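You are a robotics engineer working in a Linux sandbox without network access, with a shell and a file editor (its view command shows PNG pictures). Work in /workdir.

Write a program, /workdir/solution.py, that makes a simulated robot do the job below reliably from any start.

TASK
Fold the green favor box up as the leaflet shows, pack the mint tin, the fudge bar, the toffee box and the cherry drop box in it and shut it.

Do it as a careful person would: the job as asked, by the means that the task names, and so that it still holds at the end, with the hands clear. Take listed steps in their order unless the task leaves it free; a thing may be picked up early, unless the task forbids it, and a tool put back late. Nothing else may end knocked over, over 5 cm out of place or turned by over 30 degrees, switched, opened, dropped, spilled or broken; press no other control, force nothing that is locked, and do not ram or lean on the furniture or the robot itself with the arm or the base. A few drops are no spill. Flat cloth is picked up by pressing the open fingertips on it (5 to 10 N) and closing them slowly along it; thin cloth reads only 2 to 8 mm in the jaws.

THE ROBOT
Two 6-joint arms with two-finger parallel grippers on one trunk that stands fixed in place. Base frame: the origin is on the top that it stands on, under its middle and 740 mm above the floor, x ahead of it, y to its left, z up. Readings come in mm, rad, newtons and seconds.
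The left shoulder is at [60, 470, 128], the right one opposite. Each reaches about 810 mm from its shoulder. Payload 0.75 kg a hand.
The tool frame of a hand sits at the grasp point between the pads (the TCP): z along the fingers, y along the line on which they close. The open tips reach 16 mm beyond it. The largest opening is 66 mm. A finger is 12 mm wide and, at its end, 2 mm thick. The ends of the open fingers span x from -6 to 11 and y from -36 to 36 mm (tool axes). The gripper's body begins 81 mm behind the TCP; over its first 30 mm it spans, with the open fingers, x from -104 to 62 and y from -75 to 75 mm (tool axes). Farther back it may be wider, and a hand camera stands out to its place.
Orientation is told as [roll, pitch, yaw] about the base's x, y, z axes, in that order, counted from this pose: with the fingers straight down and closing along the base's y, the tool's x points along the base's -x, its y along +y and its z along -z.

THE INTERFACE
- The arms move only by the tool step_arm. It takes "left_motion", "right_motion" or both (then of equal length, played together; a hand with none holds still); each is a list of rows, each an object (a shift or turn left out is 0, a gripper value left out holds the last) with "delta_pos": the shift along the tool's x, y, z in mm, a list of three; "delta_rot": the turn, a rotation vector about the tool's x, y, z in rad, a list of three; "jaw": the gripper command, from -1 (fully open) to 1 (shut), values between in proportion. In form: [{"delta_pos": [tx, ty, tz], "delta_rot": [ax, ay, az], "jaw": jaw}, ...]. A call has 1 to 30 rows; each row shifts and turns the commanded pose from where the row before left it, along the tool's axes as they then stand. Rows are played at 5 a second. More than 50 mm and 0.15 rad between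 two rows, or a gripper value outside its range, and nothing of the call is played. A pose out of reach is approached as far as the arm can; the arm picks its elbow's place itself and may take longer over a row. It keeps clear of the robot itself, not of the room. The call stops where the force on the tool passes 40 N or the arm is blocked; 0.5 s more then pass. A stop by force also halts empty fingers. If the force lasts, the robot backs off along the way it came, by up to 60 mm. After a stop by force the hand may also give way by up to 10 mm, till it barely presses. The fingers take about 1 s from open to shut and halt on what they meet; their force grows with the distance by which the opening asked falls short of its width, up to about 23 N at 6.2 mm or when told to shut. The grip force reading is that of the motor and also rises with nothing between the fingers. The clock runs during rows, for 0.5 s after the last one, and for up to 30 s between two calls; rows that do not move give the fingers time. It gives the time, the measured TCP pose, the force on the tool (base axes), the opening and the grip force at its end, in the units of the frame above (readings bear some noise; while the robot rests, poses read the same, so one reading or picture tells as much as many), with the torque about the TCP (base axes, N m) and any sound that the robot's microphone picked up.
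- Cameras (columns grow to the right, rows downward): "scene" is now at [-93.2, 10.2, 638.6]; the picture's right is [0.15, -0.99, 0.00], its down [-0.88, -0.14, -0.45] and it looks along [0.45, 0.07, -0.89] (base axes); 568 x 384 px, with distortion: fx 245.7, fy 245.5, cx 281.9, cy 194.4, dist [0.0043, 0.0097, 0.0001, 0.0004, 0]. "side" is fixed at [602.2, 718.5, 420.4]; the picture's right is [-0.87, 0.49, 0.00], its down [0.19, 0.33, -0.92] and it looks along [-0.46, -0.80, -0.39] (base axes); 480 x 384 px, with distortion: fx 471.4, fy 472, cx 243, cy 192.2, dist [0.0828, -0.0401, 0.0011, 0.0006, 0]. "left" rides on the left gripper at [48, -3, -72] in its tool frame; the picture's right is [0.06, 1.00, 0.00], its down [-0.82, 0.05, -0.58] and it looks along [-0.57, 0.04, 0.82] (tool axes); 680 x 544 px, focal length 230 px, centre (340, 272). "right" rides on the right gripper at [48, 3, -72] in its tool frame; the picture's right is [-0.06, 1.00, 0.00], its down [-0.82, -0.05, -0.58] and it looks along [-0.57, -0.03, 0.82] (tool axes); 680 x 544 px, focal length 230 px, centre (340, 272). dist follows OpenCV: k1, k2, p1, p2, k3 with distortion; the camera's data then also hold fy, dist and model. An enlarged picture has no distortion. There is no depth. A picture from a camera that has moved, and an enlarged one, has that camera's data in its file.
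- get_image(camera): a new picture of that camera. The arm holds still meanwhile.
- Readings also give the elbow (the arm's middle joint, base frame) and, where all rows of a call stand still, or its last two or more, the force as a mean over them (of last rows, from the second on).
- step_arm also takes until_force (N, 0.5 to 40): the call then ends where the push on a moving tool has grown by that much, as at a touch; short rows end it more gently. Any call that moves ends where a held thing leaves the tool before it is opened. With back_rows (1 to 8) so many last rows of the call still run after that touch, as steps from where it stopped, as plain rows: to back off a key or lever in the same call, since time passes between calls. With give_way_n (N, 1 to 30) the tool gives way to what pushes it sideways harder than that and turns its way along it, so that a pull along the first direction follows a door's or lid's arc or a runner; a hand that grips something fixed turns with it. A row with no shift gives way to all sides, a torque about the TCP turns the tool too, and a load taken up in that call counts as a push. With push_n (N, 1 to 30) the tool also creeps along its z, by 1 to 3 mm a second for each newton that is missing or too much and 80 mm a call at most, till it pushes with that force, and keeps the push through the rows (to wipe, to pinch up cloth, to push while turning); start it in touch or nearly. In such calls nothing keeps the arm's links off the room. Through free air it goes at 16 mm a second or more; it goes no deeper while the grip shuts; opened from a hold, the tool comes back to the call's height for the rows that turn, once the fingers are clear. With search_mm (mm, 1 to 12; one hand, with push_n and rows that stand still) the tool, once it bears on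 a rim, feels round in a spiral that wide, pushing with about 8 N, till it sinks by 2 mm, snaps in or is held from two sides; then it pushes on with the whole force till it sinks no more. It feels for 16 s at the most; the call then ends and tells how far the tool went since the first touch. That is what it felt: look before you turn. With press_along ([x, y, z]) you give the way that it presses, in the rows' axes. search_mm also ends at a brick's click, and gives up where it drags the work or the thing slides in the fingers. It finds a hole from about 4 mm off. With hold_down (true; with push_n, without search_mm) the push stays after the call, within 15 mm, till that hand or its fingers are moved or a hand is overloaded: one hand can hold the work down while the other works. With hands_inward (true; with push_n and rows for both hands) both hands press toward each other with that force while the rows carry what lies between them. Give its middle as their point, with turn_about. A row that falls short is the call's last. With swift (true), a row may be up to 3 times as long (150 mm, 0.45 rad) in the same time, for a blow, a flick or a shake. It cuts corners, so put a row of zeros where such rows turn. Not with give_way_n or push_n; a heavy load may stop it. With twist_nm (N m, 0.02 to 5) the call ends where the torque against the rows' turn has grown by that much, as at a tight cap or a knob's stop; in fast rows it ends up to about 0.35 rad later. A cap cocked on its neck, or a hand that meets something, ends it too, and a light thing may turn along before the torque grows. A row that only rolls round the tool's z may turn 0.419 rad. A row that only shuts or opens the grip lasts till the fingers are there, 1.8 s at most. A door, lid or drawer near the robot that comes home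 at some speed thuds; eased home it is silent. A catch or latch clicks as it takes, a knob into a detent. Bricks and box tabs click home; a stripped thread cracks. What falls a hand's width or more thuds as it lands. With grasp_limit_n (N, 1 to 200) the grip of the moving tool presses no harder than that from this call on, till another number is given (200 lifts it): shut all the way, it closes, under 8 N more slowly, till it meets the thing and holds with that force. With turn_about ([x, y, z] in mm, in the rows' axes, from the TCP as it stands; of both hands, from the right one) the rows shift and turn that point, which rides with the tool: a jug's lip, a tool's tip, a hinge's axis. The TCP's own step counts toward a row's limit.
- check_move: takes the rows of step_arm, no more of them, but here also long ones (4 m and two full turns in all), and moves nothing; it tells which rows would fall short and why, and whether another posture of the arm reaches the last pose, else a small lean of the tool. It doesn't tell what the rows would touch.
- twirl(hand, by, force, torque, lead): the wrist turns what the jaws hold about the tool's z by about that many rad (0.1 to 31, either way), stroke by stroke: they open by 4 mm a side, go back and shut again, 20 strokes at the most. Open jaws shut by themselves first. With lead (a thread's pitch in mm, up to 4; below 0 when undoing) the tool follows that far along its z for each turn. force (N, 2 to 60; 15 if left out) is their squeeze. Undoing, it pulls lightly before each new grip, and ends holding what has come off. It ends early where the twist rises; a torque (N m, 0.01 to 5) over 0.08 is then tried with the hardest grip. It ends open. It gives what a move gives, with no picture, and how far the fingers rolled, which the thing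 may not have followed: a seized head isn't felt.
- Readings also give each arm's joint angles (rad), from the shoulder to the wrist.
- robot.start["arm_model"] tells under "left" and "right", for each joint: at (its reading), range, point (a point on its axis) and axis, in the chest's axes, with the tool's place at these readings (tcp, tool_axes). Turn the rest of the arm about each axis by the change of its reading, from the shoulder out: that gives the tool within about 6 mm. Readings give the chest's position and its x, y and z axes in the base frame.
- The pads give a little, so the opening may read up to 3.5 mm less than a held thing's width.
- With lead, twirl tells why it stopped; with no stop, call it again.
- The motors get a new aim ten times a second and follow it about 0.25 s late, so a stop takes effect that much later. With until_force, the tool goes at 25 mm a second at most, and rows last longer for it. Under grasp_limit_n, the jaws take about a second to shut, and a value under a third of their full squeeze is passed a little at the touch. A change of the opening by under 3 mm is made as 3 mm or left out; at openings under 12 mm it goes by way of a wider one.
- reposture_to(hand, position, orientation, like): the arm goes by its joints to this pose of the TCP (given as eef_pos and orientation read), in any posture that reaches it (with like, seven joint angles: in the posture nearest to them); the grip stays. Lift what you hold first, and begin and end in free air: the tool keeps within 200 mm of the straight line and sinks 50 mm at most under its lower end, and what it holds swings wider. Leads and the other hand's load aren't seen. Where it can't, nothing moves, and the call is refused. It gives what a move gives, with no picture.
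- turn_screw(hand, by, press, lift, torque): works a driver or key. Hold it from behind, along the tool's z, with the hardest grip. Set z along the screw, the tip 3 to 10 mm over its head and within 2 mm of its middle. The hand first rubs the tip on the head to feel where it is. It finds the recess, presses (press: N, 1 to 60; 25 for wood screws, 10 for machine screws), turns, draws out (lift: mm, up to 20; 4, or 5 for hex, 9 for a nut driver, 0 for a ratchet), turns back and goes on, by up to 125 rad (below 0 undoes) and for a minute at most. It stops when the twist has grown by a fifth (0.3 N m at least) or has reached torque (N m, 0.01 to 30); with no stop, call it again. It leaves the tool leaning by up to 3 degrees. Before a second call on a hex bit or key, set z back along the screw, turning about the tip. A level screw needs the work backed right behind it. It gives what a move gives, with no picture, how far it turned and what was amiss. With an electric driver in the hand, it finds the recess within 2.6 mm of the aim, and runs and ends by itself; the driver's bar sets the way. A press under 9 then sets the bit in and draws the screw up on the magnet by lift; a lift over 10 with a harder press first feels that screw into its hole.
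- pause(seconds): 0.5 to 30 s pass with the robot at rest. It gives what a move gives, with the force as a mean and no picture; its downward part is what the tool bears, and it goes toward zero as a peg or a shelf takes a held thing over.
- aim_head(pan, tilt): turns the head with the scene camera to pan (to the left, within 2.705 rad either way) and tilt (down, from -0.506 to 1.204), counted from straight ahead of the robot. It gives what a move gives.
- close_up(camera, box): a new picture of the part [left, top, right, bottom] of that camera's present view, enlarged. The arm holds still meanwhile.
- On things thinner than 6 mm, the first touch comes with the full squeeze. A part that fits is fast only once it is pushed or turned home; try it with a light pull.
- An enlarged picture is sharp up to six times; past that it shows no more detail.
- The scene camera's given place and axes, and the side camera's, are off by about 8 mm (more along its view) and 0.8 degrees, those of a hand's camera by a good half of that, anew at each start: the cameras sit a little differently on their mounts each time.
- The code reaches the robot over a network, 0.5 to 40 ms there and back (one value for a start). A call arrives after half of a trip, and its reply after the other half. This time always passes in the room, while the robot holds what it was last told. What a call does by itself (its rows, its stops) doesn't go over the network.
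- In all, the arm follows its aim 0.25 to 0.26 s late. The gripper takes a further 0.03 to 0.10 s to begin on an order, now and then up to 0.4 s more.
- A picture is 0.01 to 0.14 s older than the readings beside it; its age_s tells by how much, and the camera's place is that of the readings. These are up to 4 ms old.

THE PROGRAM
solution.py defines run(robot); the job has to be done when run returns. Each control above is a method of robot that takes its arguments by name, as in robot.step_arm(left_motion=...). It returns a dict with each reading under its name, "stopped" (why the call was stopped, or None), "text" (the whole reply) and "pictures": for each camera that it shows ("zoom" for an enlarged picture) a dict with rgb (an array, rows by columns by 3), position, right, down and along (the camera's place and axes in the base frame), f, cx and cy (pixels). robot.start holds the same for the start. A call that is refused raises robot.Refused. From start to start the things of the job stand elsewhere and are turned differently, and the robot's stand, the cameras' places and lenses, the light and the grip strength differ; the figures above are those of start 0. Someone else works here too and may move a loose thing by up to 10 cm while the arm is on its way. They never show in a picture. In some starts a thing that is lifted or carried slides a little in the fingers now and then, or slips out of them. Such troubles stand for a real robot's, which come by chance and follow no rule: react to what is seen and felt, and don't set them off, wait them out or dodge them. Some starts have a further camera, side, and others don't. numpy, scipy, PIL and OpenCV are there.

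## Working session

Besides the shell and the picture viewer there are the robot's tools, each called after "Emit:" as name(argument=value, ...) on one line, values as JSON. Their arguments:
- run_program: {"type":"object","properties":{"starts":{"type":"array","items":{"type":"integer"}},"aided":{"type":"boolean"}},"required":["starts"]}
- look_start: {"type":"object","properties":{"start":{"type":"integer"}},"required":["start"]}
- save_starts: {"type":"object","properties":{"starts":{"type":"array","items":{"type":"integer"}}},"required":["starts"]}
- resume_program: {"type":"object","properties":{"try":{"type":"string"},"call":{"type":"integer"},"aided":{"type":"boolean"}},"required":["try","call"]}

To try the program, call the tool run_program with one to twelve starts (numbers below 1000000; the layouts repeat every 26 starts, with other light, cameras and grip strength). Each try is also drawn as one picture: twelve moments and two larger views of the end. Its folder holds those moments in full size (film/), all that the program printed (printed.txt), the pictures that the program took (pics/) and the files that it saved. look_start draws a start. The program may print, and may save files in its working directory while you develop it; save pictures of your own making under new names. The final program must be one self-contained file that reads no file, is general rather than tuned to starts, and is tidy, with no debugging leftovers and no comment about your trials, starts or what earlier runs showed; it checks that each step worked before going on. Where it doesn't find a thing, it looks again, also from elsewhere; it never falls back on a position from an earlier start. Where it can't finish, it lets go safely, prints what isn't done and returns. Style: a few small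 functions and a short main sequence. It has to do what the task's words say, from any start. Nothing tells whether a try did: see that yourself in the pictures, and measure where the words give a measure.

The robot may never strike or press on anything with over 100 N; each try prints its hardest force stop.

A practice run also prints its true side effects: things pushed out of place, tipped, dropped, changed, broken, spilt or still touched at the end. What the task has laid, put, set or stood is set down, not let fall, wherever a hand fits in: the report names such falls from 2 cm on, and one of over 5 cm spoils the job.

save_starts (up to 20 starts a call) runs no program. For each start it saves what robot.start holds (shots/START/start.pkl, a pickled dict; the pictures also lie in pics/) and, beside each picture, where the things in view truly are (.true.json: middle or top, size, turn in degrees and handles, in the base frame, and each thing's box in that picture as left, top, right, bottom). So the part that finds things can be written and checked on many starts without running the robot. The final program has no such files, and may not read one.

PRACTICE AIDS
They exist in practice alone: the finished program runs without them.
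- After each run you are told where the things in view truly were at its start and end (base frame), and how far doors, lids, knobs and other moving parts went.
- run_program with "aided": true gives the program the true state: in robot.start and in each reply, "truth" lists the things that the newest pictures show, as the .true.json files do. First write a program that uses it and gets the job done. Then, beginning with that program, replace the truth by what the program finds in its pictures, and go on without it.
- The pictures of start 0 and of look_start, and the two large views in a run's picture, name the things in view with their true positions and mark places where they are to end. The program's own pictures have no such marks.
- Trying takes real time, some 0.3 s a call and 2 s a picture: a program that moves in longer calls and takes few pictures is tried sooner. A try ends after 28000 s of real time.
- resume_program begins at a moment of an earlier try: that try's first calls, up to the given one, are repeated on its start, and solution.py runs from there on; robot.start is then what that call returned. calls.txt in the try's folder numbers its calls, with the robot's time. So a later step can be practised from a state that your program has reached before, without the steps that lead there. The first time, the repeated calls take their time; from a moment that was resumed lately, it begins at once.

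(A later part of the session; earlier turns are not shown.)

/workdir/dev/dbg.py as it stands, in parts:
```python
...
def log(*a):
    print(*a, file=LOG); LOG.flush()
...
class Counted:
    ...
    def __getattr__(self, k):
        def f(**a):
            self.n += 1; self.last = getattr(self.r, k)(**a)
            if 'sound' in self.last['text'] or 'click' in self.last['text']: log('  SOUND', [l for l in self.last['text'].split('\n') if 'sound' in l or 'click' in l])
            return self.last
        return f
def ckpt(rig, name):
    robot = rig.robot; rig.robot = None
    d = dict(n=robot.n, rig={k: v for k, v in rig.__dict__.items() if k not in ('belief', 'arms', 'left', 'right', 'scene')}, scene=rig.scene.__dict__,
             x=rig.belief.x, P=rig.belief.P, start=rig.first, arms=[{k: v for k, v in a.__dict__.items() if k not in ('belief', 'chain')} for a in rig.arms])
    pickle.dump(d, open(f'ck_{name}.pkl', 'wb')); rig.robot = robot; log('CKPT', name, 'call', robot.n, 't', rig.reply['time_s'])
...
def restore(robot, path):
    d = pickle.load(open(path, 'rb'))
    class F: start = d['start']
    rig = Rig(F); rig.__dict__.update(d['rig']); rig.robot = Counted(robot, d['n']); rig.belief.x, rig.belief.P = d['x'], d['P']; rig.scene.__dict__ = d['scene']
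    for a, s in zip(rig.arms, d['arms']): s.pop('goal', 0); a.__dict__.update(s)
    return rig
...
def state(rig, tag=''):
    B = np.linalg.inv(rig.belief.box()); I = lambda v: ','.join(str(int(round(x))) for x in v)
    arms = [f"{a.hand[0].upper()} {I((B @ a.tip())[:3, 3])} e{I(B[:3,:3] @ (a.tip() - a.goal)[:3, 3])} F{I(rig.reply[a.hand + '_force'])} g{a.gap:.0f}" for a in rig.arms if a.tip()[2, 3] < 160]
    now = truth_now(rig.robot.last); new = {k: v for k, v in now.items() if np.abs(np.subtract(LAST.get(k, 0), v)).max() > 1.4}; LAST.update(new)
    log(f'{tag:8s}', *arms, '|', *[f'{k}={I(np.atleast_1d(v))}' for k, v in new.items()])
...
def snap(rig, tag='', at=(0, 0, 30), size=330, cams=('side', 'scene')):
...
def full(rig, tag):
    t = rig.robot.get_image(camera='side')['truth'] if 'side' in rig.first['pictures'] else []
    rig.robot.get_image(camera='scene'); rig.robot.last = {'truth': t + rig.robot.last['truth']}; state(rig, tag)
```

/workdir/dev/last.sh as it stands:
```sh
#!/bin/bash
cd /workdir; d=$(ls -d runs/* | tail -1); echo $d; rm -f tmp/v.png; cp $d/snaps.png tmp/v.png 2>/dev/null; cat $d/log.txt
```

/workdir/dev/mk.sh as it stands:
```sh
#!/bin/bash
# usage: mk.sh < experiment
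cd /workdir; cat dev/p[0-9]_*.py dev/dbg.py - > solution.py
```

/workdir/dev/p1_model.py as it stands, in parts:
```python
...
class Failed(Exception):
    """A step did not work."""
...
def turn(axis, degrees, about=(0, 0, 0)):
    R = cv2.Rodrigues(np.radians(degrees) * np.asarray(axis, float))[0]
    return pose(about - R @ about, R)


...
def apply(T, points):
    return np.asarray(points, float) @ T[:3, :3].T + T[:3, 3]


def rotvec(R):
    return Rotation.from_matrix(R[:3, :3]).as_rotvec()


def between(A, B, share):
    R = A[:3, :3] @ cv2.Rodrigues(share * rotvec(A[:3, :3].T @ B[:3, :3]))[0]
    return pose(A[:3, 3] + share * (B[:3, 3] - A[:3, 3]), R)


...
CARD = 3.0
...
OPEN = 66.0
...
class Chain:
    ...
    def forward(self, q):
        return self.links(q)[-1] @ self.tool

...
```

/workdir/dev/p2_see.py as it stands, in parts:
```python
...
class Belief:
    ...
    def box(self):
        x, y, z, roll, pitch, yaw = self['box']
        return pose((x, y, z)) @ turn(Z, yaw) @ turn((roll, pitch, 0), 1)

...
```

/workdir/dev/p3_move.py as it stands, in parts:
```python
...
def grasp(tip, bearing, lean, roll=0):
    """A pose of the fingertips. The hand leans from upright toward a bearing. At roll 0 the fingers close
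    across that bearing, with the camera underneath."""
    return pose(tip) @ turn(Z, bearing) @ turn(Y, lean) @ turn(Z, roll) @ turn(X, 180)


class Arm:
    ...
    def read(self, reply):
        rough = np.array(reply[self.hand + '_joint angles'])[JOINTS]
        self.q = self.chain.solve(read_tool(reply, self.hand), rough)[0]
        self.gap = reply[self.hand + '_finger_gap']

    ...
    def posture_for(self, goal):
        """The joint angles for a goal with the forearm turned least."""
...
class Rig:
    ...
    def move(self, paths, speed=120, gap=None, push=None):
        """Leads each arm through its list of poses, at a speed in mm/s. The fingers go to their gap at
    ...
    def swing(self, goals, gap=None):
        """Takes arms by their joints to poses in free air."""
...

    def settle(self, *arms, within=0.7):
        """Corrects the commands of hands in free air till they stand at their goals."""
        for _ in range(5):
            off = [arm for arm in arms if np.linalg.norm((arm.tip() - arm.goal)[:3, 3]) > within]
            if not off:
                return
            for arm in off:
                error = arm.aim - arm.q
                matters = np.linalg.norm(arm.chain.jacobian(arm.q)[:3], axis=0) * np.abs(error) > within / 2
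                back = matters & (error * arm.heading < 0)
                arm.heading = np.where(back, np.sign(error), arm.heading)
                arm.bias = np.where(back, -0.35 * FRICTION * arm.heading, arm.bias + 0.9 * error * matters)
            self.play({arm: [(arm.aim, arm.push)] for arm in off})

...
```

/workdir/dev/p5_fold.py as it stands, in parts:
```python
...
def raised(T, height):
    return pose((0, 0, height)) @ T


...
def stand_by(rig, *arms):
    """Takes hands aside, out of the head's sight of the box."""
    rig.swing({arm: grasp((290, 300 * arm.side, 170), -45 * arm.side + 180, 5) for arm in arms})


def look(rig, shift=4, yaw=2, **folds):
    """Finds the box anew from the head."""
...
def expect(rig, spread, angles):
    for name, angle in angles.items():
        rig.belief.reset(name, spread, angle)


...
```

```bash
cd /workdir; dev/last.sh | cut -c1-210
```

```text
runs/038_start24
held     L 57,-48,28 e2,0,1 F2,-7,0 g2 | box=260,4,2,-182,0 mint =26,-306,9,116 fudge=167,-274,9,-66 toffe=63,251,9,23 cherr=72,339,9,111 front ear-=-14 front=88 back=86 back ear-=-32 lid=-41 front ear+=-14
slid     L 53,-49,28 e-2,-1,1 F3,-3,7 g2 | box=231,4,2,-181,0
back ear+ L 55,-49,28 e0,-1,0 F2,1,6 g2 R -34,55,19 e-2,-2,1 F-1,-5,0 g0 | box=229,4,2,-181,0 back ear+=150 back=82
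rest     L 55,-49,28 e0,-1,0 F3,1,6 g2 R -24,127,83 e-2,0,0 F0,1,-5 g0 | back ear+=87
front ear+ L 55,-49,28 e0,-1,0 F2,1,6 g2 R 30,56,18 e-3,-1,0 F-1,-4,1 g0 | front ear+=154
rest     L 55,-49,28 e0,-1,1 F1,1,7 g2 R 15,121,86 e-3,0,-1 F0,0,-6 g0 | front ear+=90
let go   L 58,-66,93 e0,0,-3 F0,2,-4 g40 R 15,121,88 e-4,-1,1 F1,0,-5 g0 |
held     L 58,-65,96 e0,1,0 F1,-2,-3 g40 R 55,49,26 e-1,1,-2 F2,6,1 g2 | back=81
back ear- L -32,-56,20 e0,1,2 F-1,5,0 g0 R 55,50,27 e0,2,-1 F2,4,1 g2 | box=229,2,2,-183,1 back ear-=148 back=83
rest     L -21,-129,82 e1,-1,-1 F0,-1,-6 g0 R 55,50,27 e0,2,-1 F0,3,0 g2 | back ear-=86
front ear- L 30,-56,18 e-2,1,0 F-1,3,2 g0 R 55,50,28 e0,2,0 F0,2,-3 g2 | front ear-=158 front=86 back=81
rest     L 19,-122,85 e1,-1,-1 F-1,0,-4 g0 R 55,50,28 e0,2,0 F1,2,-1 g2 | front ear-=92
ears     L 19,-122,85 e1,-1,-1 F-1,0,-4 g0 R 55,50,28 e0,2,0 F1,2,-1 g2 |
ear      L -29,-92,25 e0,-2,-2 F-3,-2,3 g2 R 55,49,30 e-1,1,2 F1,3,0 g2 | box=229,4,4,-181,2 back ear-=88
upright  L -24,-93,19 e1,-3,-2 F1,-2,4 g2 R 55,49,30 e0,1,2 F0,1,-2 g2 |
righted  L 5,-91,87 e0,-1,2 F0,1,-4 g40 R 55,49,30 e0,1,2 F0,2,-1 g2 | back ear-=86
CKPT ears call 158 t 263.0
lifted   L 10,-223,7 e-2,-1,0 F-1,0,-5 g0 R 53,53,44 e-2,2,-2 F2,7,-1 g2 | box=230,1,17,-182,8 front=81 outer+=2 back=87
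up       L 13,-102,72 e1,-1,0 F-2,8,1 g48 R 54,50,25 e-1,2,-3 F-1,-7,4 g2 | box=230,2,2,-182,0 inner-=7 top-=8 outer-=90 front=87 back ear-=90 outer+=1
down     L 12,-74,40 e0,-1,3 F-2,7,2 g48 R 54,50,26 e-1,2,-2 F-1,-6,3 g2 | top-=96 inner-=11
gap 44   L 12,-74,22 e0,0,4 F-3,5,2 g44 R 54,49,26 e-1,1,-2 F-1,-5,3 g2 | inner-=35 top-=98
gap 40   L 12,-77,10 e0,-1,2 F1,-3,4 g41 R 54,49,26 e-1,1,-2 F-1,-4,3 g2 | inner-=48
gap 30   L 12,-82,7 e0,-1,0 F2,-8,-3 g28 R 55,48,26 e0,0,-2 F0,-2,3 g2 | box=229,4,2,-182,0 inner-=60 outer-=89 front ear-=89
STOP stopped in row 1 (left hand): the held thing left the tool; the commanded pose is now the measured one
gap 22   L 11,-85,7 e-1,0,0 F2,-7,-3 g21 R 55,48,26 e0,0,0 F1,0,0 g2 | inner-=83 top-=83
STOP stopped in row 1 (left hand): the held thing left the tool; the commanded pose is now the measured one
  SOUND ['heard: click, click']
gap 16   L 12,-86,7 e0,1,0 F-2,11,2 g17 R 55,49,26 e0,0,0 F0,-2,3 g2 | inner-=99 top-=80
gap 11   L 14,-90,5 e2,0,-2 F2,-8,-3 g11 R 55,49,26 e0,0,0 F0,0,0 g2 |
shut     L 14,-90,5 e2,-1,-2 F1,-5,0 g8 R 55,49,26 e0,0,0 F1,2,1 g2 |
['stopped', 'text', 'time_s', 'left_eef_pos', 'left_orientation', 'left_force', 'left_mean force', 'left_torque', 'left_finger_gap', 'left_finger_force', 'left_joint angles', 'left_elbow', 'right_eef_pos', 'rig
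CKPT one call 207 t 303.3
lifted   L 13,-91,9 e1,0,-3 F4,-7,-2 g8 R 12,222,8 e0,0,1 F4,1,-5 g0 | box=230,4,13,-182,5
up       L 13,-92,5 e1,-3,-2 F-2,6,3 g8 R 12,102,72 e0,0,0 F-3,-6,1 g48 | box=230,5,3,-182,1 fudge=165,-269,9,-65 inner+=5 top+=6 top-=82 outer+=89 back ear+=89
down     L 13,-92,5 e1,-2,-2 F-2,6,3 g8 R 12,73,40 e0,0,2 F-3,-8,2 g48 | top+=99 inner+=9
gap 44   L 13,-91,5 e1,-2,-2 F-1,5,3 g8 R 13,72,20 e1,-2,1 F-2,-6,1 g44 | inner+=37
gap 40   L 13,-91,5 e1,-2,-2 F-2,7,5 g8 R 12,76,9 e0,0,2 F-1,2,7 g40 | inner+=50
gap 30   L 14,-90,5 e2,0,-2 F0,2,3 g8 R 13,80,7 e1,-1,-1 F2,10,-1 g32 | box=229,3,2,-182,0 inner+=59
STOP stopped in row 1 (right hand): the held thing left the tool; the commanded pose is now the measured one
gap 22   L 15,-89,5 e1,1,0 F0,-3,0 g8 R 13,84,7 e1,-1,-1 F3,10,-2 g20 | inner+=85 top+=82
STOP stopped in row 1 (right hand): the held thing left the tool; the commanded pose is now the measured one
gap 16   L 14,-89,5 e0,0,0 F1,0,0 g8 R 12,88,7 e0,1,0 F-2,-2,-3 g17 | inner+=102 top+=72
STOP stopped in row 1 (right hand): the held thing left the tool; the commanded pose is now the measured one
gap 11   L 15,-89,5 e0,0,0 F-1,2,-1 g8 R 12,89,8 e0,0,1 F-3,-6,-1 g11 | inner+=100 top+=80
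  SOUND ['heard: click, click']
shut     L 15,-89,5 e0,0,0 F0,2,1 g8 R 12,89,8 e0,0,1 F-2,-5,2 g8 |
end      | inner-=97
end      |
CKPT two call 263 t 347.2
```

View /workdir/tmp/v.png

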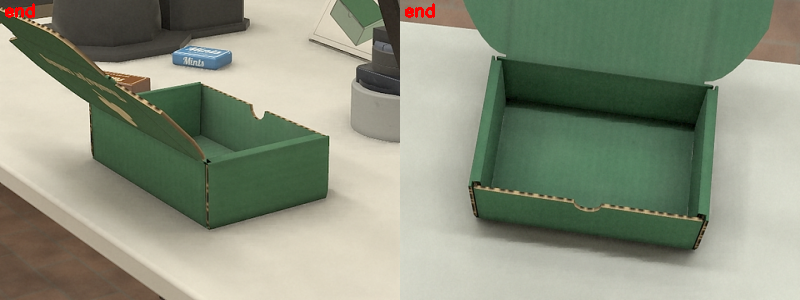

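```bash
cd /workdir; python3 - <<'EOF'
import pickle,json
d=pickle.load(open('runs/038_start24/ck_one.pkl','rb'))
r=d['rig']['reply']; print([k for k in r][14:]); print(r['text'][-900:])
t=json.load(open('shots/24/pics/000_scene.true.json'))
for x in t['things']:
    if any(k in x['name'] for k in ('lid','tuck','goal','inside','mint')) or x['name']=='green favor box': print({k:v for k,v in x.items() if k!='box'})
print([k for k in t])
EOF
```

```text
['right_torque', 'right_finger_gap', 'right_finger_force', 'right_joint angles', 'right_elbow', "right joints allow a turn about the tool's z of", 'chest position', 'chest axes', 'head pan, tilt', 'truth', 'pictures']
time_s: 303.3
left_eef_pos: [227.7, 100.1, 17.4]
left_orientation: [0.026, -0.005, -0.07]
left_force: [1.9, -3.4, -0.5]
left_torque: [0.0, -0.08, -0.01]
left_finger_gap: 8.4
left_finger_force: 32.6
left_joint angles: [1.154, 0.367, 0.0, 1.806, -0.019, 0.99, 1.093]
left_elbow: [126.0, 321.0, 386.9]
right_eef_pos: [161.2, -63.2, 106.7]
right_orientation: [0.08, 0.272, -1.536]
right_force: [-1.0, -0.9, -4.1]
right_torque: [0.21, -0.02, 0.0]
right_finger_gap: 39.9
right_finger_force: 0.1
right_joint angles: [1.328, 0.099, 0.0, 1.89, -0.005, 0.866, 2.878]
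right_elbow: [81.0, -382.8, 421.0]
right joints allow a turn about the tool's z of: [0.175, -5.934]
chest position: [0.1, 0.1, 128.0]
chest axes: [[1.0, 0.0, 0.0], [0.0, 1.0, 0.0], [0.0, 0.0, 1.0]]
head pan, tilt: [0.131, 1.201]
{'name': 'green favor box', 'centre': [223.0, -11.0, 2.0], 'size': [186.0, 108.0, 3.0], 'yaw': 93.0, 'tilt': 0, 'foot_top_z': [0.0, 3.0]}
{'name': 'mint tin', 'centre': [26.0, -306.0, 9.0], 'size': [60.0, 40.0, 17.0], 'yaw': 116.0, 'tilt': 0, 'foot_top_z': [0.0, 17.0]}
{'name': 'green favor box inside', 'top': [219.0, -11.0, 3.0], 'size': [142.0, 81.0], 'yaw': 93.0}
['time_s', 'things']
```

```bash
cd /workdir; cat > dev/p6_pack.py <<'EOF'


# ---------------------------------------------------------------- packing

def over(place, height):
    """The upright grasp across a sweet that lies at x, y with its length along a bearing."""
    return grasp((*place[:2], height), place[2], 0)


def pick(rig, arm, place, width, then):
    """Grips a sweet the way round that lets the hand turn least on its way to the pose then."""
    goal = arm.posture_for(then)
    options = []
    for half in (0, 180):
        try:
            q = arm.posture_for(over(place + (0, 0, half), 8))
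            options.append((abs(q[5] - goal[5]), half))
        except Failed:
            pass
    grip = over(place + (0, 0, min(options)[1]), 8)
    rig.swing({arm: raised(grip, 100)}, gap={arm: OPEN})
    rig.move({arm: [raised(grip, 20)]})
    rig.settle(arm)
    rig.move({arm: [grip]}, speed=60)
    rig.settle(arm, within=1.2)
    rig.grip({arm: 0}); state(rig, 'gripped')
    rig.move({arm: [raised(grip, 100)]})


def pack(rig, arm, place, width, x, y, shove):
    down = rig.belief.box() @ over((x, y, 90 * arm.facing), 8 + CARD)
    pick(rig, arm, place, width, down)
    rig.swing({arm: raised(down, 70)})
    rig.move({arm: [raised(down, 20)]}, speed=80)
    rig.settle(arm)
    rig.move({arm: [down]}, speed=40); full(rig, 'down')
    rig.grip({arm: width + 4})
    rig.move({arm: [raised(down, 25)]}, speed=80)
    if shove:
        ahead, home = (rig.belief.box() @ over((a, y, 90 * arm.facing), 9) for a in (x + width / 2 + 14, width - 45))
        rig.move({arm: [raised(down, 26), raised(ahead, 25)]}, gap={arm: 0}, speed=40)
        rig.move({arm: [ahead, home]}, speed=50); full(rig, 'shoved')
        rig.move({arm: [raised(between(home, ahead, 0.2), 10)]})
    rig.move({arm: [raised(arm.goal, 75)]}); full(rig, 'out')
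EOF
cat > tmp/e.py <<'EOF'
def experiment(robot):
    rig = restore(robot, '/workdir/runs/038_start24/ck_two.pkl'); L, R = rig.arms
    expect(rig, 2, {'outer+': 89.5, 'outer-': 89.5, 'top+': 81, 'top-': 81, 'inner+': 98, 'inner-': 98})
    try: look(rig, 8, 4)
    except Failed: pass
    rig.belief.x[rig.belief.index['box']] = 229, -1, 0, 0, 0, -181
    for arm, place, width, x, y, shove in ((R, (165, -272, -65), 34, -8, 39, 1), (L, (72, 336, 111), 36, -7, -38, 1), (R, (26, -309, 116), 40, 10, 33, 0), (L, (63, 248, 23), 42, 10, -35, 0)):
        pack(rig, arm, np.array(place, float), width, x, y, shove); stand_by(rig, arm)
    snap(rig, 'packed', size=260); ckpt(rig, 'packed')
EOF
dev/mk.sh < tmp/e.py
```

```text
(no output)
```

Emit:
resume_program(try="038_start24", call=263, aided=true)

```text
start 24: the program ran to its end; ended at 394 s after 48 calls; force stops 0; side effects: none; picture: runs/039_start24/film.png
truly, at the start (base frame, mm): green favor box middle [223.0, -11.0, 2.0], turned 93.0 degrees; mint tin middle [26.0, -306.0, 9.0], turned 116.0 degrees; green favor box inside top [219.0, -11.0, 3.0], turned 93.0 degrees; fudge bar middle [167.0, -274.0, 9.0], turned -66.0 degrees; toffee box middle [62.0, 231.0, 9.0], turned -8.0 degrees; cherry drop box middle [72.0, 339.0, 9.0], turned 111.0 degrees; green favor box left front ear middle [308.0, -120.0, 2.0], turned to -0.0 degrees (shut 90.0, open 0.0); green favor box right front ear middle [296.0, 107.0, 2.0], turned to -0.0 degrees (shut 90.0, open 0.0); green favor box left outer wall middle [230.0, -131.0, 2.0], turned to -0.0 degrees (shut 90.0, open 0.0); green favor box left wall top middle [231.0, -161.0, 2.0], turned to 0.0 degrees (shut 90.0, open 0.0); green favor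 box left inner wall middle [233.0, -190.0, 2.0], turned to 0.0 degrees (shut 90.0, open 0.0); green favor box right outer wall middle [216.0, 109.0, 2.0], turned to -0.0 degrees (shut 90.0, open 0.0); green favor box right wall top middle [215.0, 139.0, 2.0], turned to 0.0 degrees (shut 90.0, open 0.0); green favor box front wall middle [303.0, -7.0, 2.0], turned to 0.0 degrees (shut 90.0, open 0.0); green favor box right inner wall middle [213.0, 168.0, 2.0], turned to 0.0 degrees (shut 90.0, open 0.0); green favor box left back ear middle [150.0, -129.0, 2.0], turned to 0.0 degrees (shut 90.0, open 0.0)
truly, at the end (base frame, mm): green favor box middle [229.0, 2.0, 2.0], turned -91.0 degrees; mint tin middle [26.0, -306.0, 9.0], turned 116.0 degrees; green favor box inside top [233.0, 2.0, 3.0], turned -91.0 degrees; fudge bar middle [249.0, -235.0, 9.0], turned -64.0 degrees; toffee box middle [63.0, 251.0, 9.0], turned 23.0 degrees; cherry drop box middle [72.0, 339.0, 9.0], turned 111.0 degrees; green favor box right lid wing middle [317.0, -101.0, 94.0], turned to -1.1 degrees (shut 90.0, open 0.0); green favor box right wall top middle [226.0, -88.0, 55.0], turned to 80.4 degrees (shut 90.0, open 0.0); green favor box right outer wall middle [226.0, -91.0, 28.0], turned to 89.5 degrees (shut 90.0, open 0.0); green favor box right inner wall middle [227.0, -84.0, 30.0], turned to 98.8 degrees (shut 90.0, open 0.0); green favor box left front ear middle [200.0, 93.0, 27.0], turned to 89.5 degrees (shut 90.0, open 0.0); green favor box left outer wall middle [231.0, 96.0, 28.0], turned to 89.5 degrees (shut 90.0, open 0.0); green favor box left wall top middle [231.0, 92.0, 55.0], turned to 82.3 degrees (shut 90.0, open 0.0); green favor box left inner wall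 middle [231.0, 88.0, 29.0], turned to 96.8 degrees (shut 90.0, open 0.0); green favor box tuck flap middle [369.0, -2.0, 150.0], turned to -0.0 degrees (shut 90.0, open 0.0); green favor box lid middle [319.0, 0.0, 94.0], turned to -40.6 degrees (shut 90.0, open 0.0)
truly, parts that move: green favor box left front ear turns from 90 (shut) to 0 (open) degrees: -0 at the start, -14.1 to 158.9 on the way, 89.5 at the end; green favor box right front ear turns from 90 (shut) to 0 (open) degrees: -0 at the start, -14.1 to 154.2 on the way, 89.5 at the end; green favor box left outer wall turns from 90 (shut) to 0 (open) degrees: -0 at the start, -0 to 90.5 on the way, 89.5 at the end; green favor box left wall top turns from 90 (shut) to 0 (open) degrees: 0 at the start, 0 to 98.5 on the way, 82.3 at the end; green favor box left inner wall turns from 90 (shut) to 0 (open) degrees: 0 at the start, 0 to 99.2 on the way, 96.8 at the end; green favor box right outer wall turns from 90 (shut) to 0 (open) degrees: -0 at the start, -0 to 90.5 on the way, 89.5 at the end; green favor box right wall top turns from 90 (shut) to 0 (open) degrees: 0 at the start, 0 to 99.2 on the way, 80.4 at the end; green favor box front wall turns from 90 (shut) to 0 (open) degrees: 0 at the start, 0 to 89 on the way, 89 at the end
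```

```bash
cd /workdir; dev/last.sh | cut -c1-260
```

```text
runs/039_start24
look 0.59 [ 229.6   -0.3    0.    -0.     0.  -182.1] {'front': 89, 'back': 87, 'lid': -37, 'front ear+': 88, 'back ear+': 88, 'outer+': 90, 'top+': 81, 'inner+': 98, 'front ear-': 88, 'back ear-': 88, 'outer-': 89, 'top-': 81, 'inner-': 98}
gripped  R 59,271,8 e0,-1,0 F0,2,-4 g0 | box=229,2,2,-181,0 mint =26,-306,9,116 fudge=249,-235,9,-64 toffe=63,251,9,23 cherr=72,339,9,111 front ear+=90 outer+=90 top+=80 inner+=99 back ear+=90 top-=82 back ear-=90 outer-=90
down     R -8,39,11 e0,0,0 F0,2,3 g0 | back=89 front=89 lid=-41 inner-=97
shoved   R -11,39,9 e0,0,0 F-2,-9,0 g0 |
out      R -2,37,91 e2,-2,-3 F0,-1,-4 g0 |
gripped  L 161,-336,29 e-2,-2,21 F1,0,3 g0 | front ear-=90
.py", line 555, in move
    self.play({arm: plan[1:] for arm, plan in plans.items()}, gap)
    ~~~~~~~~~^^^^^^^^^^^^^^^^^^^^^^^^^^^^^^^^^^^^^^^^^^^^^^^^^^^^^
  File "solution.py", line 1010, in play
    _play(self, rows, gap, **o)
    ~~~~~^^^^^^^^^^^^^^^^^^^^^^
  File "solution.py", line 527, in play
    self.reply = self.robot.step_arm(**{arm.hand + '_motion': rows[arm] for arm in rows}, **options)
                 ~~~~~~~~~~~~~~~~~~~^^^^^^^^^^^^^^^^^^^^^^^^^^^^^^^^^^^^^^^^^^^^^^^^^^^^^^^^^^^^^^^^
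  File "solution.py", line 956, in f
    self.n += 1; self.last = getattr(self.r, k)(**a)
                             ~~~~~~~~~~~~~~~~~~^^^^^
           ~~~~~~~~~~~~^^
Refused: row 1 steps farther than a row can; nothing moved
```

View /workdir/tmp/v.png

```text
The path /workdir/tmp/v.png does not exist. Please provide a valid path.
```

```bash
cd /workdir; tail -12 runs/039_start24/calls.txt | cut -c1-330; python3 - <<'EOF'
import pickle,numpy as np
np.set_printoptions(precision=0,suppress=True,linewidth=200)
T=pickle.load(open('runs/039_start24/trace.pkl','rb'))
for t in T[-12:]: print(t['hand'],np.degrees(t['q']),np.degrees(t['aim']),np.degrees(t['sent']),t['tip'][:3,3],t['F'])
s=pickle.load(open('shots/24/start.pkl','rb')); print(np.degrees(s['arm_model']['left']['range']).T); print(s['arm_model']['left']['point'])
import json,glob
for k in range(26):
    t=json.load(open(f'shots/{k}/pics/000_scene.true.json'))['things']
    print(k,' '.join(f"{x['name'][:4]}({x['centre'][0]:.0f},{x['centre'][1]:.0f},{x['yaw']:.0f})" for x in t if 'centre' in x and (x['name']=='green favor box' or not x['name'].startswith('green'))))
EOF
```

```text
299 384.5 s step_arm
300 385.3 s step_arm
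301 386.0 s step_arm
302 386.7 s step_arm
303 387.5 s step_arm
304 388.2 s step_arm
305 388.9 s step_arm
306 389.7 s step_arm
307 390.4 s step_arm
308 391.2 s step_arm
309 391.9 s step_arm
310 393.4 s step_arm
left [ 84. -32. 157.  -3.  57.  15.] [ 84. -31. 157.  -2.  56.  15.] [ 84. -29. 158.  -2.  55.  15.] [ 75. 336.  31.] [0.8, 1.2, 5.0]
left [ 84. -32. 157.  -3.  57.  15.] [ 84. -31. 157.  -2.  56.  15.] [ 85. -29. 159.  -1.  54.  15.] [ 75. 336.  31.] [0.7, 0.9, 4.4]
left [ 84. -32. 157.  -3.  57.  15.] [ 84. -31. 157.  -2.  56.  15.] [ 85. -29. 159.  -1.  53.  15.] [ 75. 336.  31.] [0.4, 0.7, 6.3]
left [ 84. -32. 157.  -3.  57.  15.] [ 84. -31. 157.  -2.  56.  15.] [ 85. -29. 160.  -0.  52.  15.] [ 75. 337.  31.] [0.7, 1.2, 4.8]
left [ 84. -32. 157.  -3.  57.  16.] [ 84. -31. 157.  -2.  56.  15.] [ 86. -28. 160.   0.  51.  15.] [ 74. 337.  30.] [1.3, 0.1, 4.3]
left [ 84. -32. 157.  -3.  57.  16.] [ 84. -27. 159.  -2.  50.  15.] [ 86. -26. 161.   0.  49.  15.] [ 74. 337.  30.] [0.8, 0.3, 4.7]
left [ 84. -32. 157.  -3.  57.  16.] [ 84. -27. 159.  -2.  50.  15.] [ 86. -22. 163.   1.  43.  15.] [ 74. 337.  30.] [0.4, 0.2, 3.2]
left [ 84. -32. 157.  -3.  57.  16.] [ 84. -27. 159.  -2.  50.  15.] [ 86. -18. 166.   1.  36.  15.] [ 74. 337.  30.] [-0.3, 0.9, 3.6]
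left [ 84. -32. 157.  -3.  57.  16.] [ 84. -27. 159.  -2.  50.  15.] [ 86. -14. 168.   2.  29.  15.] [ 74. 337.  30.] [-0.7, 0.1, 3.8]
left [ 84. -32. 157.  -3.  57.  15.] [ 84. -27. 159.  -2.  50.  15.] [ 86. -10. 171.   2.  23.  15.] [ 74. 337.  30.] [0.7, 0.2, 1.7]
left [ 84. -32. 157.  -3.  57.  15.] [ 84. -27. 159.  -2.  50.  15.] [ 86.  -6. 173.   3.  16.  15.] [ 74. 337.  30.] [-0.6, -0.9, 1.4]
left [ 84. -32. 157.  -3.  57.  16.] [ 84. -27. 159.  -2.  50.  15.] [ 86.  -6. 173.   3.  16.  15.] [ 74. 338.  29.] [0.9, 0.2, 2.8]
[[-175. -104.    0.    2. -175. -105. -175.]
 [ 175.   70.    0.  178.  175.  126.  175.]]
[[60.0, 470.0, -48.0], [60.0, 470.0, 0.0], [60.0, 470.0, 0.0], [153.5, 349.0, 264.9], [275.6, 190.9, 273.8], [336.7, 111.8, 278.3], [336.2, 112.8, 173.6]]
0 gree(226,27,99) mint(181,-317,-153) fudg(175,-209,-44) toff(221,351,131) cher(89,242,-93)
1 gree(223,-13,79) mint(277,-246,25) fudg(107,-317,-98) toff(136,320,153) cher(287,281,132)
2 gree(178,5,67) mint(254,-357,57) fudg(26,-249,147) toff(162,310,91) cher(307,250,17)
3 gree(242,-32,100) mint(195,-305,-110) fudg(254,-413,9) toff(164,260,-3) cher(268,266,169)
4 gree(177,-7,73) mint(242,-267,24) fudg(23,-182,-178) toff(217,301,11) cher(103,346,11)
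5 gree(274,98,115) mint(182,-308,54) fudg(301,-346,-158) toff(295,372,-5) cher(77,316,61)
6 gree(222,-74,74) mint(228,-429,20) fudg(77,-267,-157) toff(188,369,-25) cher(167,226,-78)
7 gree(220,-121,85) mint(80,-299,0) fudg(235,-371,-94) toff(225,150,79) cher(113,320,68)
8 gree(201,6,121) mint(87,-304,114) fudg(207,-342,-148) toff(214,378,-158) cher(81,330,-154)
9 gree(269,13,121) mint(239,-232,65) fudg(90,-223,-95) toff(221,365,8) cher(71,149,-143)
10 gree(243,-31,58) mint(171,-289,-143) fudg(345,-277,113) toff(321,225,58) cher(86,277,73)
11 gree(264,-20,66) mint(285,-310,-92) fudg(313,-438,-135) toff(54,249,-58) cher(202,362,-98)
12 gree(173,-8,87) mint(201,-425,142) fudg(297,-240,105) toff(62,280,73) cher(237,323,-154)
13 gree(226,-41,56) mint(203,-439,-61) fudg(126,-285,114) toff(197,299,-112) cher(301,239,-131)
14 gree(171,-24,108) mint(301,-195,86) fudg(280,-336,-74) toff(115,266,100) cher(-1,216,-46)
15 gree(195,-5,81) mint(272,-214,153) fudg(155,-314,8) toff(312,154,130) cher(274,250,166)
16 gree(208,-30,90) mint(233,-315,-48) fudg(142,-334,-105) toff(117,328,-106) cher(78,213,-122)
17 gree(273,-3,61) mint(213,-304,-89) fudg(79,-283,-53) toff(243,235,-169) cher(35,307,-125)
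18 gree(190,52,119) mint(116,-332,-158) fudg(81,-240,50) toff(259,279,176) cher(133,328,146)
19 gree(246,55,97) mint(312,-305,10) fudg(221,-240,-165) toff(316,339,43) cher(86,256,-15)
20 gree(162,11,81) mint(122,-286,-12) fudg(245,-244,-134) toff(2,231,-23) cher(134,340,-162)
21 gree(171,-18,118) mint(160,-354,-51) fudg(67,-242,9) toff(97,300,151) cher(275,328,121)
22 gree(155,23,79) mint(296,-265,15) fudg(122,-277,32) toff(193,320,40) cher(71,288,70)
23 gree(212,28,61) mint(13,-240,-44) fudg(330,-249,132) toff(280,373,145) cher(172,252,-110)
24 gree(223,-11,93) mint(26,-306,116) fudg(167,-274,-66) toff(62,231,-8) cher(72,339,111)
25 gree(241,-69,115) mint(166,-320,-142) fudg(268,-503,-46) toff(283,327,91) cher(113,264,177)
```

```bash
cd /workdir; cat > tmp/e.py <<'EOF'
def probe(rig, arm, T):
    try: q = arm.posture_for(T)
    except Failed: return None, 'ik'
    up = arm.posture_for(raised(T, 100))
    rows = []; C = arm.command
    for p in (up, q):
        D = arm.chain.forward(p); S = np.linalg.inv(C) @ D; C = D
        rows.append({'delta_pos': S[:3, 3].tolist(), 'delta_rot': rotvec(S).tolist()})
    return q, rig.robot.check_move(**{arm.hand + '_motion': rows})
def experiment(robot):
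    rig = restore(robot, '/workdir/runs/038_start24/ck_two.pkl'); L, R = rig.arms
    for half in (0, 180):
        for tilt in (0, 15, -15):
            q, r = probe(rig, L, over((72, 336, 111 + half), 8) @ turn(Y, tilt))
            log(half, tilt, None if q is None else np.degrees(q).round(), r if q is None else (list(r) if half + tilt == 0 else '', r['text'][:420]))
EOF
dev/mk.sh < tmp/e.py
```

```text
(no output)
```

Emit:
resume_program(try="038_start24", call=263, aided=false)

```text
start 24: the program ran to its end; ended at 348 s after 6 calls; force stops 0; side effects: none; picture: runs/040_start24/film.png
truly, at the start (base frame, mm): green favor box middle [223.0, -11.0, 2.0], turned 93.0 degrees; mint tin middle [26.0, -306.0, 9.0], turned 116.0 degrees; green favor box inside top [219.0, -11.0, 3.0], turned 93.0 degrees; fudge bar middle [167.0, -274.0, 9.0], turned -66.0 degrees; toffee box middle [62.0, 231.0, 9.0], turned -8.0 degrees; cherry drop box middle [72.0, 339.0, 9.0], turned 111.0 degrees; green favor box left front ear middle [308.0, -120.0, 2.0], turned to -0.0 degrees (shut 90.0, open 0.0); green favor box right front ear middle [296.0, 107.0, 2.0], turned to -0.0 degrees (shut 90.0, open 0.0); green favor box left outer wall middle [230.0, -131.0, 2.0], turned to -0.0 degrees (shut 90.0, open 0.0); green favor box left wall top middle [231.0, -161.0, 2.0], turned to 0.0 degrees (shut 90.0, open 0.0); green favor box left inner wall middle [233.0, -190.0, 2.0], turned to 0.0 degrees (shut 90.0, open 0.0); green favor box right outer wall middle [216.0, 109.0, 2.0], turned to -0.0 degrees (shut 90.0, open 0.0); green favor box right wall top middle [215.0, 139.0, 2.0], turned to 0.0 degrees (shut 90.0, open 0.0); green favor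 box front wall middle [303.0, -7.0, 2.0], turned to 0.0 degrees (shut 90.0, open 0.0); green favor box right inner wall middle [213.0, 168.0, 2.0], turned to 0.0 degrees (shut 90.0, open 0.0); green favor box left back ear middle [150.0, -129.0, 2.0], turned to 0.0 degrees (shut 90.0, open 0.0)
truly, at the end (base frame, mm): green favor box middle [229.0, 2.0, 2.0], turned -91.0 degrees; mint tin middle [26.0, -306.0, 9.0], turned 116.0 degrees; green favor box inside top [233.0, 2.0, 3.0], turned -91.0 degrees; fudge bar middle [165.0, -269.0, 9.0], turned -65.0 degrees; toffee box middle [63.0, 251.0, 9.0], turned 23.0 degrees; cherry drop box middle [72.0, 339.0, 9.0], turned 111.0 degrees; green favor box right lid wing middle [317.0, -101.0, 94.0], turned to -1.1 degrees (shut 90.0, open 0.0); green favor box left lid wing middle [322.0, 101.0, 94.0], turned to -0.4 degrees (shut 90.0, open 0.0); green favor box left wall top middle [231.0, 92.0, 55.0], turned to 82.3 degrees (shut 90.0, open 0.0); green favor box right wall top middle [226.0, -88.0, 55.0], turned to 80.4 degrees (shut 90.0, open 0.0); green favor box left outer wall middle [231.0, 96.0, 28.0], turned to 89.5 degrees (shut 90.0, open 0.0); green favor box right outer wall middle [226.0, -91.0, 28.0], turned to 89.5 degrees (shut 90.0, open 0.0); green favor box left inner wall middle [231.0, 88.0, 29.0], turned to 96.8 degrees (shut 90.0, open 0.0); green favor box right inner wall middle [227.0, -84.0, 30.0], turned to 98.8 degrees (shut 90.0, open 0.0); green favor box left front ear middle [200.0, 93.0, 27.0], turned to 89.5 degrees (shut 90.0, open 0.0); green favor box right front ear middle [195.0, -87.0, 27.0], turned to 89.5 degrees (shut 90.0, open 0.0)
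truly, parts that move: green favor box left front ear turns from 90 (shut) to 0 (open) degrees: -0 at the start, -0 to 89.5 on the way, 89.5 at the end; green favor box right front ear turns from 90 (shut) to 0 (open) degrees: -0 at the start, -0 to 89.5 on the way, 89.5 at the end; green favor box left outer wall turns from 90 (shut) to 0 (open) degrees: -0 at the start, -0 to 89.5 on the way, 89.5 at the end; green favor box left wall top turns from 90 (shut) to 0 (open) degrees: 0 at the start, 0 to 82.3 on the way, 82.3 at the end; green favor box left inner wall turns from 90 (shut) to 0 (open) degrees: 0 at the start, 0 to 96.8 on the way, 96.8 at the end; green favor box right outer wall turns from 90 (shut) to 0 (open) degrees: -0 at the start, -0 to 89.5 on the way, 89.5 at the end; green favor box right wall top turns from 90 (shut) to 0 (open) degrees: 0 at the start, 0 to 80.4 on the way, 80.4 at the end; green favor box front wall turns from 90 (shut) to 0 (open) degrees: 0 at the start, 0 to 0 on the way, 0 at the end
```

```bash
cd /workdir; dev/last.sh | cut -c1-700
```

```text
runs/040_start24
0 0 [ 84. -27. 159.  -2.  50.  15.] (['stopped', 'text', 'left hand would fall short', 'pictures'], "left hand would fall short: row 2 (row 2: the arm would meet the robot's body; short by 16.0 mm and 0.0 rad; no clear posture reaches the last pose from here; it does with the tool turned by [0.105, 0.244, 0.0] rad about the base axes)")
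0 15 [ 80. -13. 151.   1.  59.   8.] ('', 'every row is in reach')
0 -15 [ 94. -42. 168. -12.  43.  31.] ('', "left hand would fall short: row 2 (row 2: the arm would meet the robot's body; short by 37.0 mm and 0.0 rad; no clear posture reaches the last pose from here; it does with the tool turned by [0.489, 0.175, 0.017] rad about the base axes)")
180 0 [  85.  -29.  161.   -2.   50. -164.] ('', 'left hand would fall short: row 1, 2 (row 1: joint 6 at its end (1 is at the shoulder); short by 20.0 mm and 0.244 rad; no clear posture reaches the last pose from here; it does with the tool turned by [0.244, 0.087, 0.017] rad about the base axes)')
180 15 [  97.  -44.  169.  -12.   44. -146.] ('', 'left hand would fall short: row 1, 2 (row 1: joint 6 at its end (1 is at the shoulder); short by 22.0 mm and 0.244 rad; no clear posture reaches the last pose from here; it does with the tool turned by [0.489, 0.175, 0.017] rad about the base axes)')
180 -15 [  81.  -15.  152.    1.   60. -171.] ('', 'left hand would fall short: row 1, 2 (row 1: joint 6 at its end (1 is at the shoulder); short by 19.0 mm and 0.227 rad; another posture of the arm reaches the last pose)')
```

```bash
cd /workdir; cat > dev/p6_pack.py <<'EOF'


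# ---------------------------------------------------------------- packing

def over(place, height, tilt=0):
    """The grasp across a sweet that lies at x, y with its length along a bearing, tilted along that length."""
    return grasp((*place[:2], height), place[2], tilt)


def best_grasp(rig, arm, place, then):
    """The half turn and the tilt with which the hand reaches both a sweet and the place where it is to go."""
    for tilt in (0, 10, -10, 18, -18, 26, -26):
        options = []
        for half in (0, 180):
            try:
                start, end = (arm.posture_for(over(p, 8, tilt)) for p in (place + (0, 0, half), then))
                options.append((abs(start[5] - end[5]), half))
            except Failed:
                pass
        for _, half in sorted(options):
            if rig.clear(arm, [over(place + (0, 0, half), z, tilt) for z in (100, 0)]):
                return half, tilt
    raise Failed('a sweet lies out of reach')


def pick(rig, arm, name, then):
    for _ in range(4):
        place = where(rig, name)
        half, tilt = best_grasp(rig, arm, place, then)
        grip = over(place + (0, 0, half), 8, tilt)
        rig.swing({arm: raised(grip, 100)}, gap={arm: OPEN})
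        rig.move({arm: [raised(grip, 30)]})
        if np.abs(where(rig, name, arm) - place).max() < 5:
            break
        rig.move({arm: [raised(grip, 100)]})
    rig.settle(arm)
    rig.move({arm: [grip]}, speed=60)
    rig.settle(arm, within=1.2)
    rig.grip({arm: 0}); state(rig, 'gripped')
    rig.move({arm: [raised(grip, 100)]})
    return tilt


def pack(rig, arm, name, width, x, y, shove):
    spot = np.r_[apply(rig.belief.box(), (x, y, 0))[:2], rig.belief['box'][5] + 90 * arm.facing]
    down = over(spot, 8 + CARD, pick(rig, arm, name, spot))
    rig.swing({arm: raised(down, 70)})
    rig.move({arm: [raised(down, 20)]}, speed=80)
    rig.settle(arm)
    rig.move({arm: [down]}, speed=40); full(rig, 'down')
    rig.grip({arm: width + 4})
    rig.move({arm: [raised(down, 25)]}, speed=80)
    if shove:
        ahead, home = (rig.belief.box() @ over((a, y, 90 * arm.facing), 9) for a in (x + width / 2 + 14, width - 45))
        rig.move({arm: [raised(down, 26), raised(ahead, 25)]}, gap={arm: 0}, speed=40)
        rig.move({arm: [ahead, home]}, speed=50); full(rig, 'shoved')
        rig.move({arm: [raised(between(home, ahead, 0.2), 10)]})
    rig.move({arm: [raised(arm.goal, 75)]}); full(rig, 'out')
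EOF
python3 - <<'EOF'
s=open('dev/p3_move.py').read()
s=s.replace('''    def settle(self,''','''    def clear(self, arm, goals):
        """Whether the arm passes through these poses without meeting the robot itself."""
        poses = [arm.command] + [arm.chain.forward(arm.posture_for(goal)) for goal in goals]
        steps = [np.linalg.inv(a) @ b for a, b in zip(poses, poses[1:])]
        rows = [{'delta_pos': step[:3, 3].tolist(), 'delta_rot': rotvec(step).tolist()} for step in steps]
        return 'body' not in self.robot.check_move(**{arm.hand + '_motion': rows})['text']

    def settle(self,''')
open('dev/p3_move.py','w').write(s)
EOF
cat > tmp/e.py <<'EOF'
def where(rig, name, arm=None):
    t = [t for t in rig.robot.get_image(camera=arm.hand if arm else 'scene')['truth'] if t['name'].startswith(name)][0]
    return np.array([t['centre'][0], t['centre'][1] - 3, t['yaw']])
def experiment(robot):
    rig = restore(robot, '/workdir/runs/038_start24/ck_two.pkl'); L, R = rig.arms
    expect(rig, 2, {'outer+': 89.5, 'outer-': 89.5, 'top+': 81, 'top-': 81, 'inner+': 98, 'inner-': 98})
    rig.belief.x[rig.belief.index['box']] = 229, -1, 0, 0, 0, -181
    for arm, name, width, x, y, shove in ((R, 'fudge', 34, -8, 39, 1), (L, 'cherry', 36, -7, -38, 1), (R, 'mint', 40, 8, 33, 0), (L, 'toffee', 42, 8, -35, 0)):
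        pack(rig, arm, name, width, x, y, shove); stand_by(rig, arm)
    snap(rig, 'packed', size=260); ckpt(rig, 'packed')
EOF
dev/mk.sh < tmp/e.py
```

```text
(no output)
```

Emit:
resume_program(try="038_start24", call=263, aided=true)

```text
start 24: the program ran to its end; ended at 402 s after 59 calls; force stops 0; side effects: none; picture: runs/041_start24/film.png
truly, at the start (base frame, mm): green favor box middle [223.0, -11.0, 2.0], turned 93.0 degrees; mint tin middle [26.0, -306.0, 9.0], turned 116.0 degrees; green favor box inside top [219.0, -11.0, 3.0], turned 93.0 degrees; fudge bar middle [167.0, -274.0, 9.0], turned -66.0 degrees; toffee box middle [62.0, 231.0, 9.0], turned -8.0 degrees; cherry drop box middle [72.0, 339.0, 9.0], turned 111.0 degrees; green favor box left front ear middle [308.0, -120.0, 2.0], turned to -0.0 degrees (shut 90.0, open 0.0); green favor box right front ear middle [296.0, 107.0, 2.0], turned to -0.0 degrees (shut 90.0, open 0.0); green favor box left outer wall middle [230.0, -131.0, 2.0], turned to -0.0 degrees (shut 90.0, open 0.0); green favor box left wall top middle [231.0, -161.0, 2.0], turned to 0.0 degrees (shut 90.0, open 0.0); green favor box left inner wall middle [233.0, -190.0, 2.0], turned to 0.0 degrees (shut 90.0, open 0.0); green favor box right outer wall middle [216.0, 109.0, 2.0], turned to -0.0 degrees (shut 90.0, open 0.0); green favor box right wall top middle [215.0, 139.0, 2.0], turned to 0.0 degrees (shut 90.0, open 0.0); green favor box front wall middle [303.0, -7.0, 2.0], turned to 0.0 degrees (shut 90.0, open 0.0); green favor box right inner wall middle [213.0, 168.0, 2.0], turned to 0.0 degrees (shut 90.0, open 0.0); green favor box left back ear middle [150.0, -129.0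, 2.0], turned to 0.0 degrees (shut 90.0, open 0.0)
truly, at the end (base frame, mm): green favor box middle [229.0, 2.0, 2.0], turned -91.0 degrees; mint tin middle [26.0, -306.0, 9.0], turned 116.0 degrees; green favor box inside top [233.0, 2.0, 3.0], turned -91.0 degrees; fudge bar middle [259.0, -37.0, 12.0], turned -90.0 degrees; toffee box middle [63.0, 251.0, 9.0], turned 23.0 degrees; cherry drop box middle [72.0, 339.0, 9.0], turned 111.0 degrees; green favor box right lid wing middle [317.0, -101.0, 94.0], turned to -1.1 degrees (shut 90.0, open 0.0); green favor box right wall top middle [226.0, -88.0, 55.0], turned to 80.4 degrees (shut 90.0, open 0.0); green favor box right outer wall middle [226.0, -91.0, 28.0], turned to 89.5 degrees (shut 90.0, open 0.0); green favor box right inner wall middle [227.0, -84.0, 30.0], turned to 98.8 degrees (shut 90.0, open 0.0); green favor box right front ear middle [196.0, -87.0, 27.0], turned to 89.5 degrees (shut 90.0, open 0.0); green favor box left front ear middle [200.0, 93.0, 27.0], turned to 89.5 degrees (shut 90.0, open 0.0); green favor box left outer wall middle [231.0, 96.0, 28.0], turned to 89.5 degrees (shut 90.0, open 0.0); green favor box left wall top middle [231.0, 92.0, 55.0], turned to 82.3 degrees (shut 90.0, open 0.0); green favor box tuck flap middle [368.0, -2.0, 150.0], turned to -0.0 degrees (shut 90.0, open 0.0); green favor box left inner wall middle [231.0, 88.0, 29.0], turned to 96.8 degrees (shut 90.0, open 0.0)
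truly, parts that move: green favor box left front ear turns from 90 (shut) to 0 (open) degrees: -0 at the start, -0 to 89.5 on the way, 89.5 at the end; green favor box right front ear turns from 90 (shut) to 0 (open) degrees: -0 at the start, -0 to 89.5 on the way, 89.5 at the end; green favor box left outer wall turns from 90 (shut) to 0 (open) degrees: -0 at the start, -0 to 89.5 on the way, 89.5 at the end; green favor box left wall top turns from 90 (shut) to 0 (open) degrees: 0 at the start, 0 to 82.3 on the way, 82.3 at the end; green favor box left inner wall turns from 90 (shut) to 0 (open) degrees: 0 at the start, 0 to 96.8 on the way, 96.8 at the end; green favor box right outer wall turns from 90 (shut) to 0 (open) degrees: -0 at the start, -0 to 89.5 on the way, 89.5 at the end; green favor box right wall top turns from 90 (shut) to 0 (open) degrees: 0 at the start, 0 to 80.4 on the way, 80.4 at the end; green favor box front wall turns from 90 (shut) to 0 (open) degrees: 0 at the start, 0 to 89.1 on the way, 89.1 at the end
```

```bash
cd /workdir; dev/last.sh | cut -c1-260
```

```text
runs/041_start24
gripped  R -26,237,8 e-2,0,0 F0,-1,0 g33 | box=229,2,2,-181,0 mint =26,-306,9,116 fudge=251,-234,9,-63 toffe=63,251,9,23 cherr=72,339,9,111 outer+=90 top+=80 inner+=99 front ear+=90 back=89 front=89 top-=82 lid=-41
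down     R -8,40,9 e0,1,-2 F1,2,2 g33 | fudge=236,-37,12,-91 inner-=97 back ear-=90
shoved   R -10,38,11 e1,-1,2 F-3,-8,1 g0 | fudge=259,-37,11,-90
out      R -3,37,91 e1,-2,-3 F0,0,-4 g0 |
gripped  L 161,-340,57 e-2,-5,49 F0,1,0 g0 | front ear-=90 outer-=90
.py", line 555, in move
    self.play({arm: plan[1:] for arm, plan in plans.items()}, gap)
    ~~~~~~~~~^^^^^^^^^^^^^^^^^^^^^^^^^^^^^^^^^^^^^^^^^^^^^^^^^^^^^
  File "solution.py", line 1031, in play
    _play(self, rows, gap, **o)
    ~~~~~^^^^^^^^^^^^^^^^^^^^^^
  File "solution.py", line 527, in play
    self.reply = self.robot.step_arm(**{arm.hand + '_motion': rows[arm] for arm in rows}, **options)
                 ~~~~~~~~~~~~~~~~~~~^^^^^^^^^^^^^^^^^^^^^^^^^^^^^^^^^^^^^^^^^^^^^^^^^^^^^^^^^^^^^^^^
  File "solution.py", line 977, in f
    self.n += 1; self.last = getattr(self.r, k)(**a)
                             ~~~~~~~~~~~~~~~~~~^^^^^
           ~~~~~~~~~~~~^^
Refused: row 1 steps farther than a row can; nothing moved
```

View /workdir/tmp/v.png

```text
The path /workdir/tmp/v.png does not exist. Please provide a valid path.
```

```bash
cd /workdir; python3 - <<'EOF'
s=open('dev/p3_move.py').read()
a=s.index("    def clear(self"); b=s.index("    def settle(self")
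s=s[:a]+'''    def clear(self, arm, goals):
        """Whether the arm passes through these poses without meeting the robot itself."""
        stops = [arm.aim] + [arm.posture_for(goal) for goal in goals]
        way = [q for a, b in zip(stops, stops[1:]) for q in np.linspace(a, b, 2 + int(np.abs(b - a).max() / 0.8))[1:]]
        poses = [arm.command] + [arm.chain.forward(q) for q in way]
        steps = [np.linalg.inv(a) @ b for a, b in zip(poses, poses[1:])]
        rows = [{'delta_pos': step[:3, 3].tolist(), 'delta_rot': rotvec(step).tolist()} for step in steps]
        text = self.robot.check_move(**{arm.hand + '_motion': rows})['text']
        log('check', text[:110])
        return 'fall short' not in text

'''+s[b:]
s=s.replace("arm.bias + 0.9 * error * matters)","arm.bias + 0.9 * error * matters).clip(-0.04, 0.04)")
open('dev/p3_move.py','w').write(s)
s=open('dev/dbg.py').read()
s=s.replace("            return self.last\n","            if k == 'step_arm' and 'short' in self.last['text']: log('  SHORT', [l[:200] for l in self.last['text'].split('\\n') if 'short' in l])\n            return self.last\n")
open('dev/dbg.py','w').write(s)
s=open('dev/p6_pack.py').read()
s=s.replace("width - 45))","width - 49))")
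open('dev/p6_pack.py','w').write(s)
EOF
dev/mk.sh < tmp/e.py
```

```text
(no output)
```

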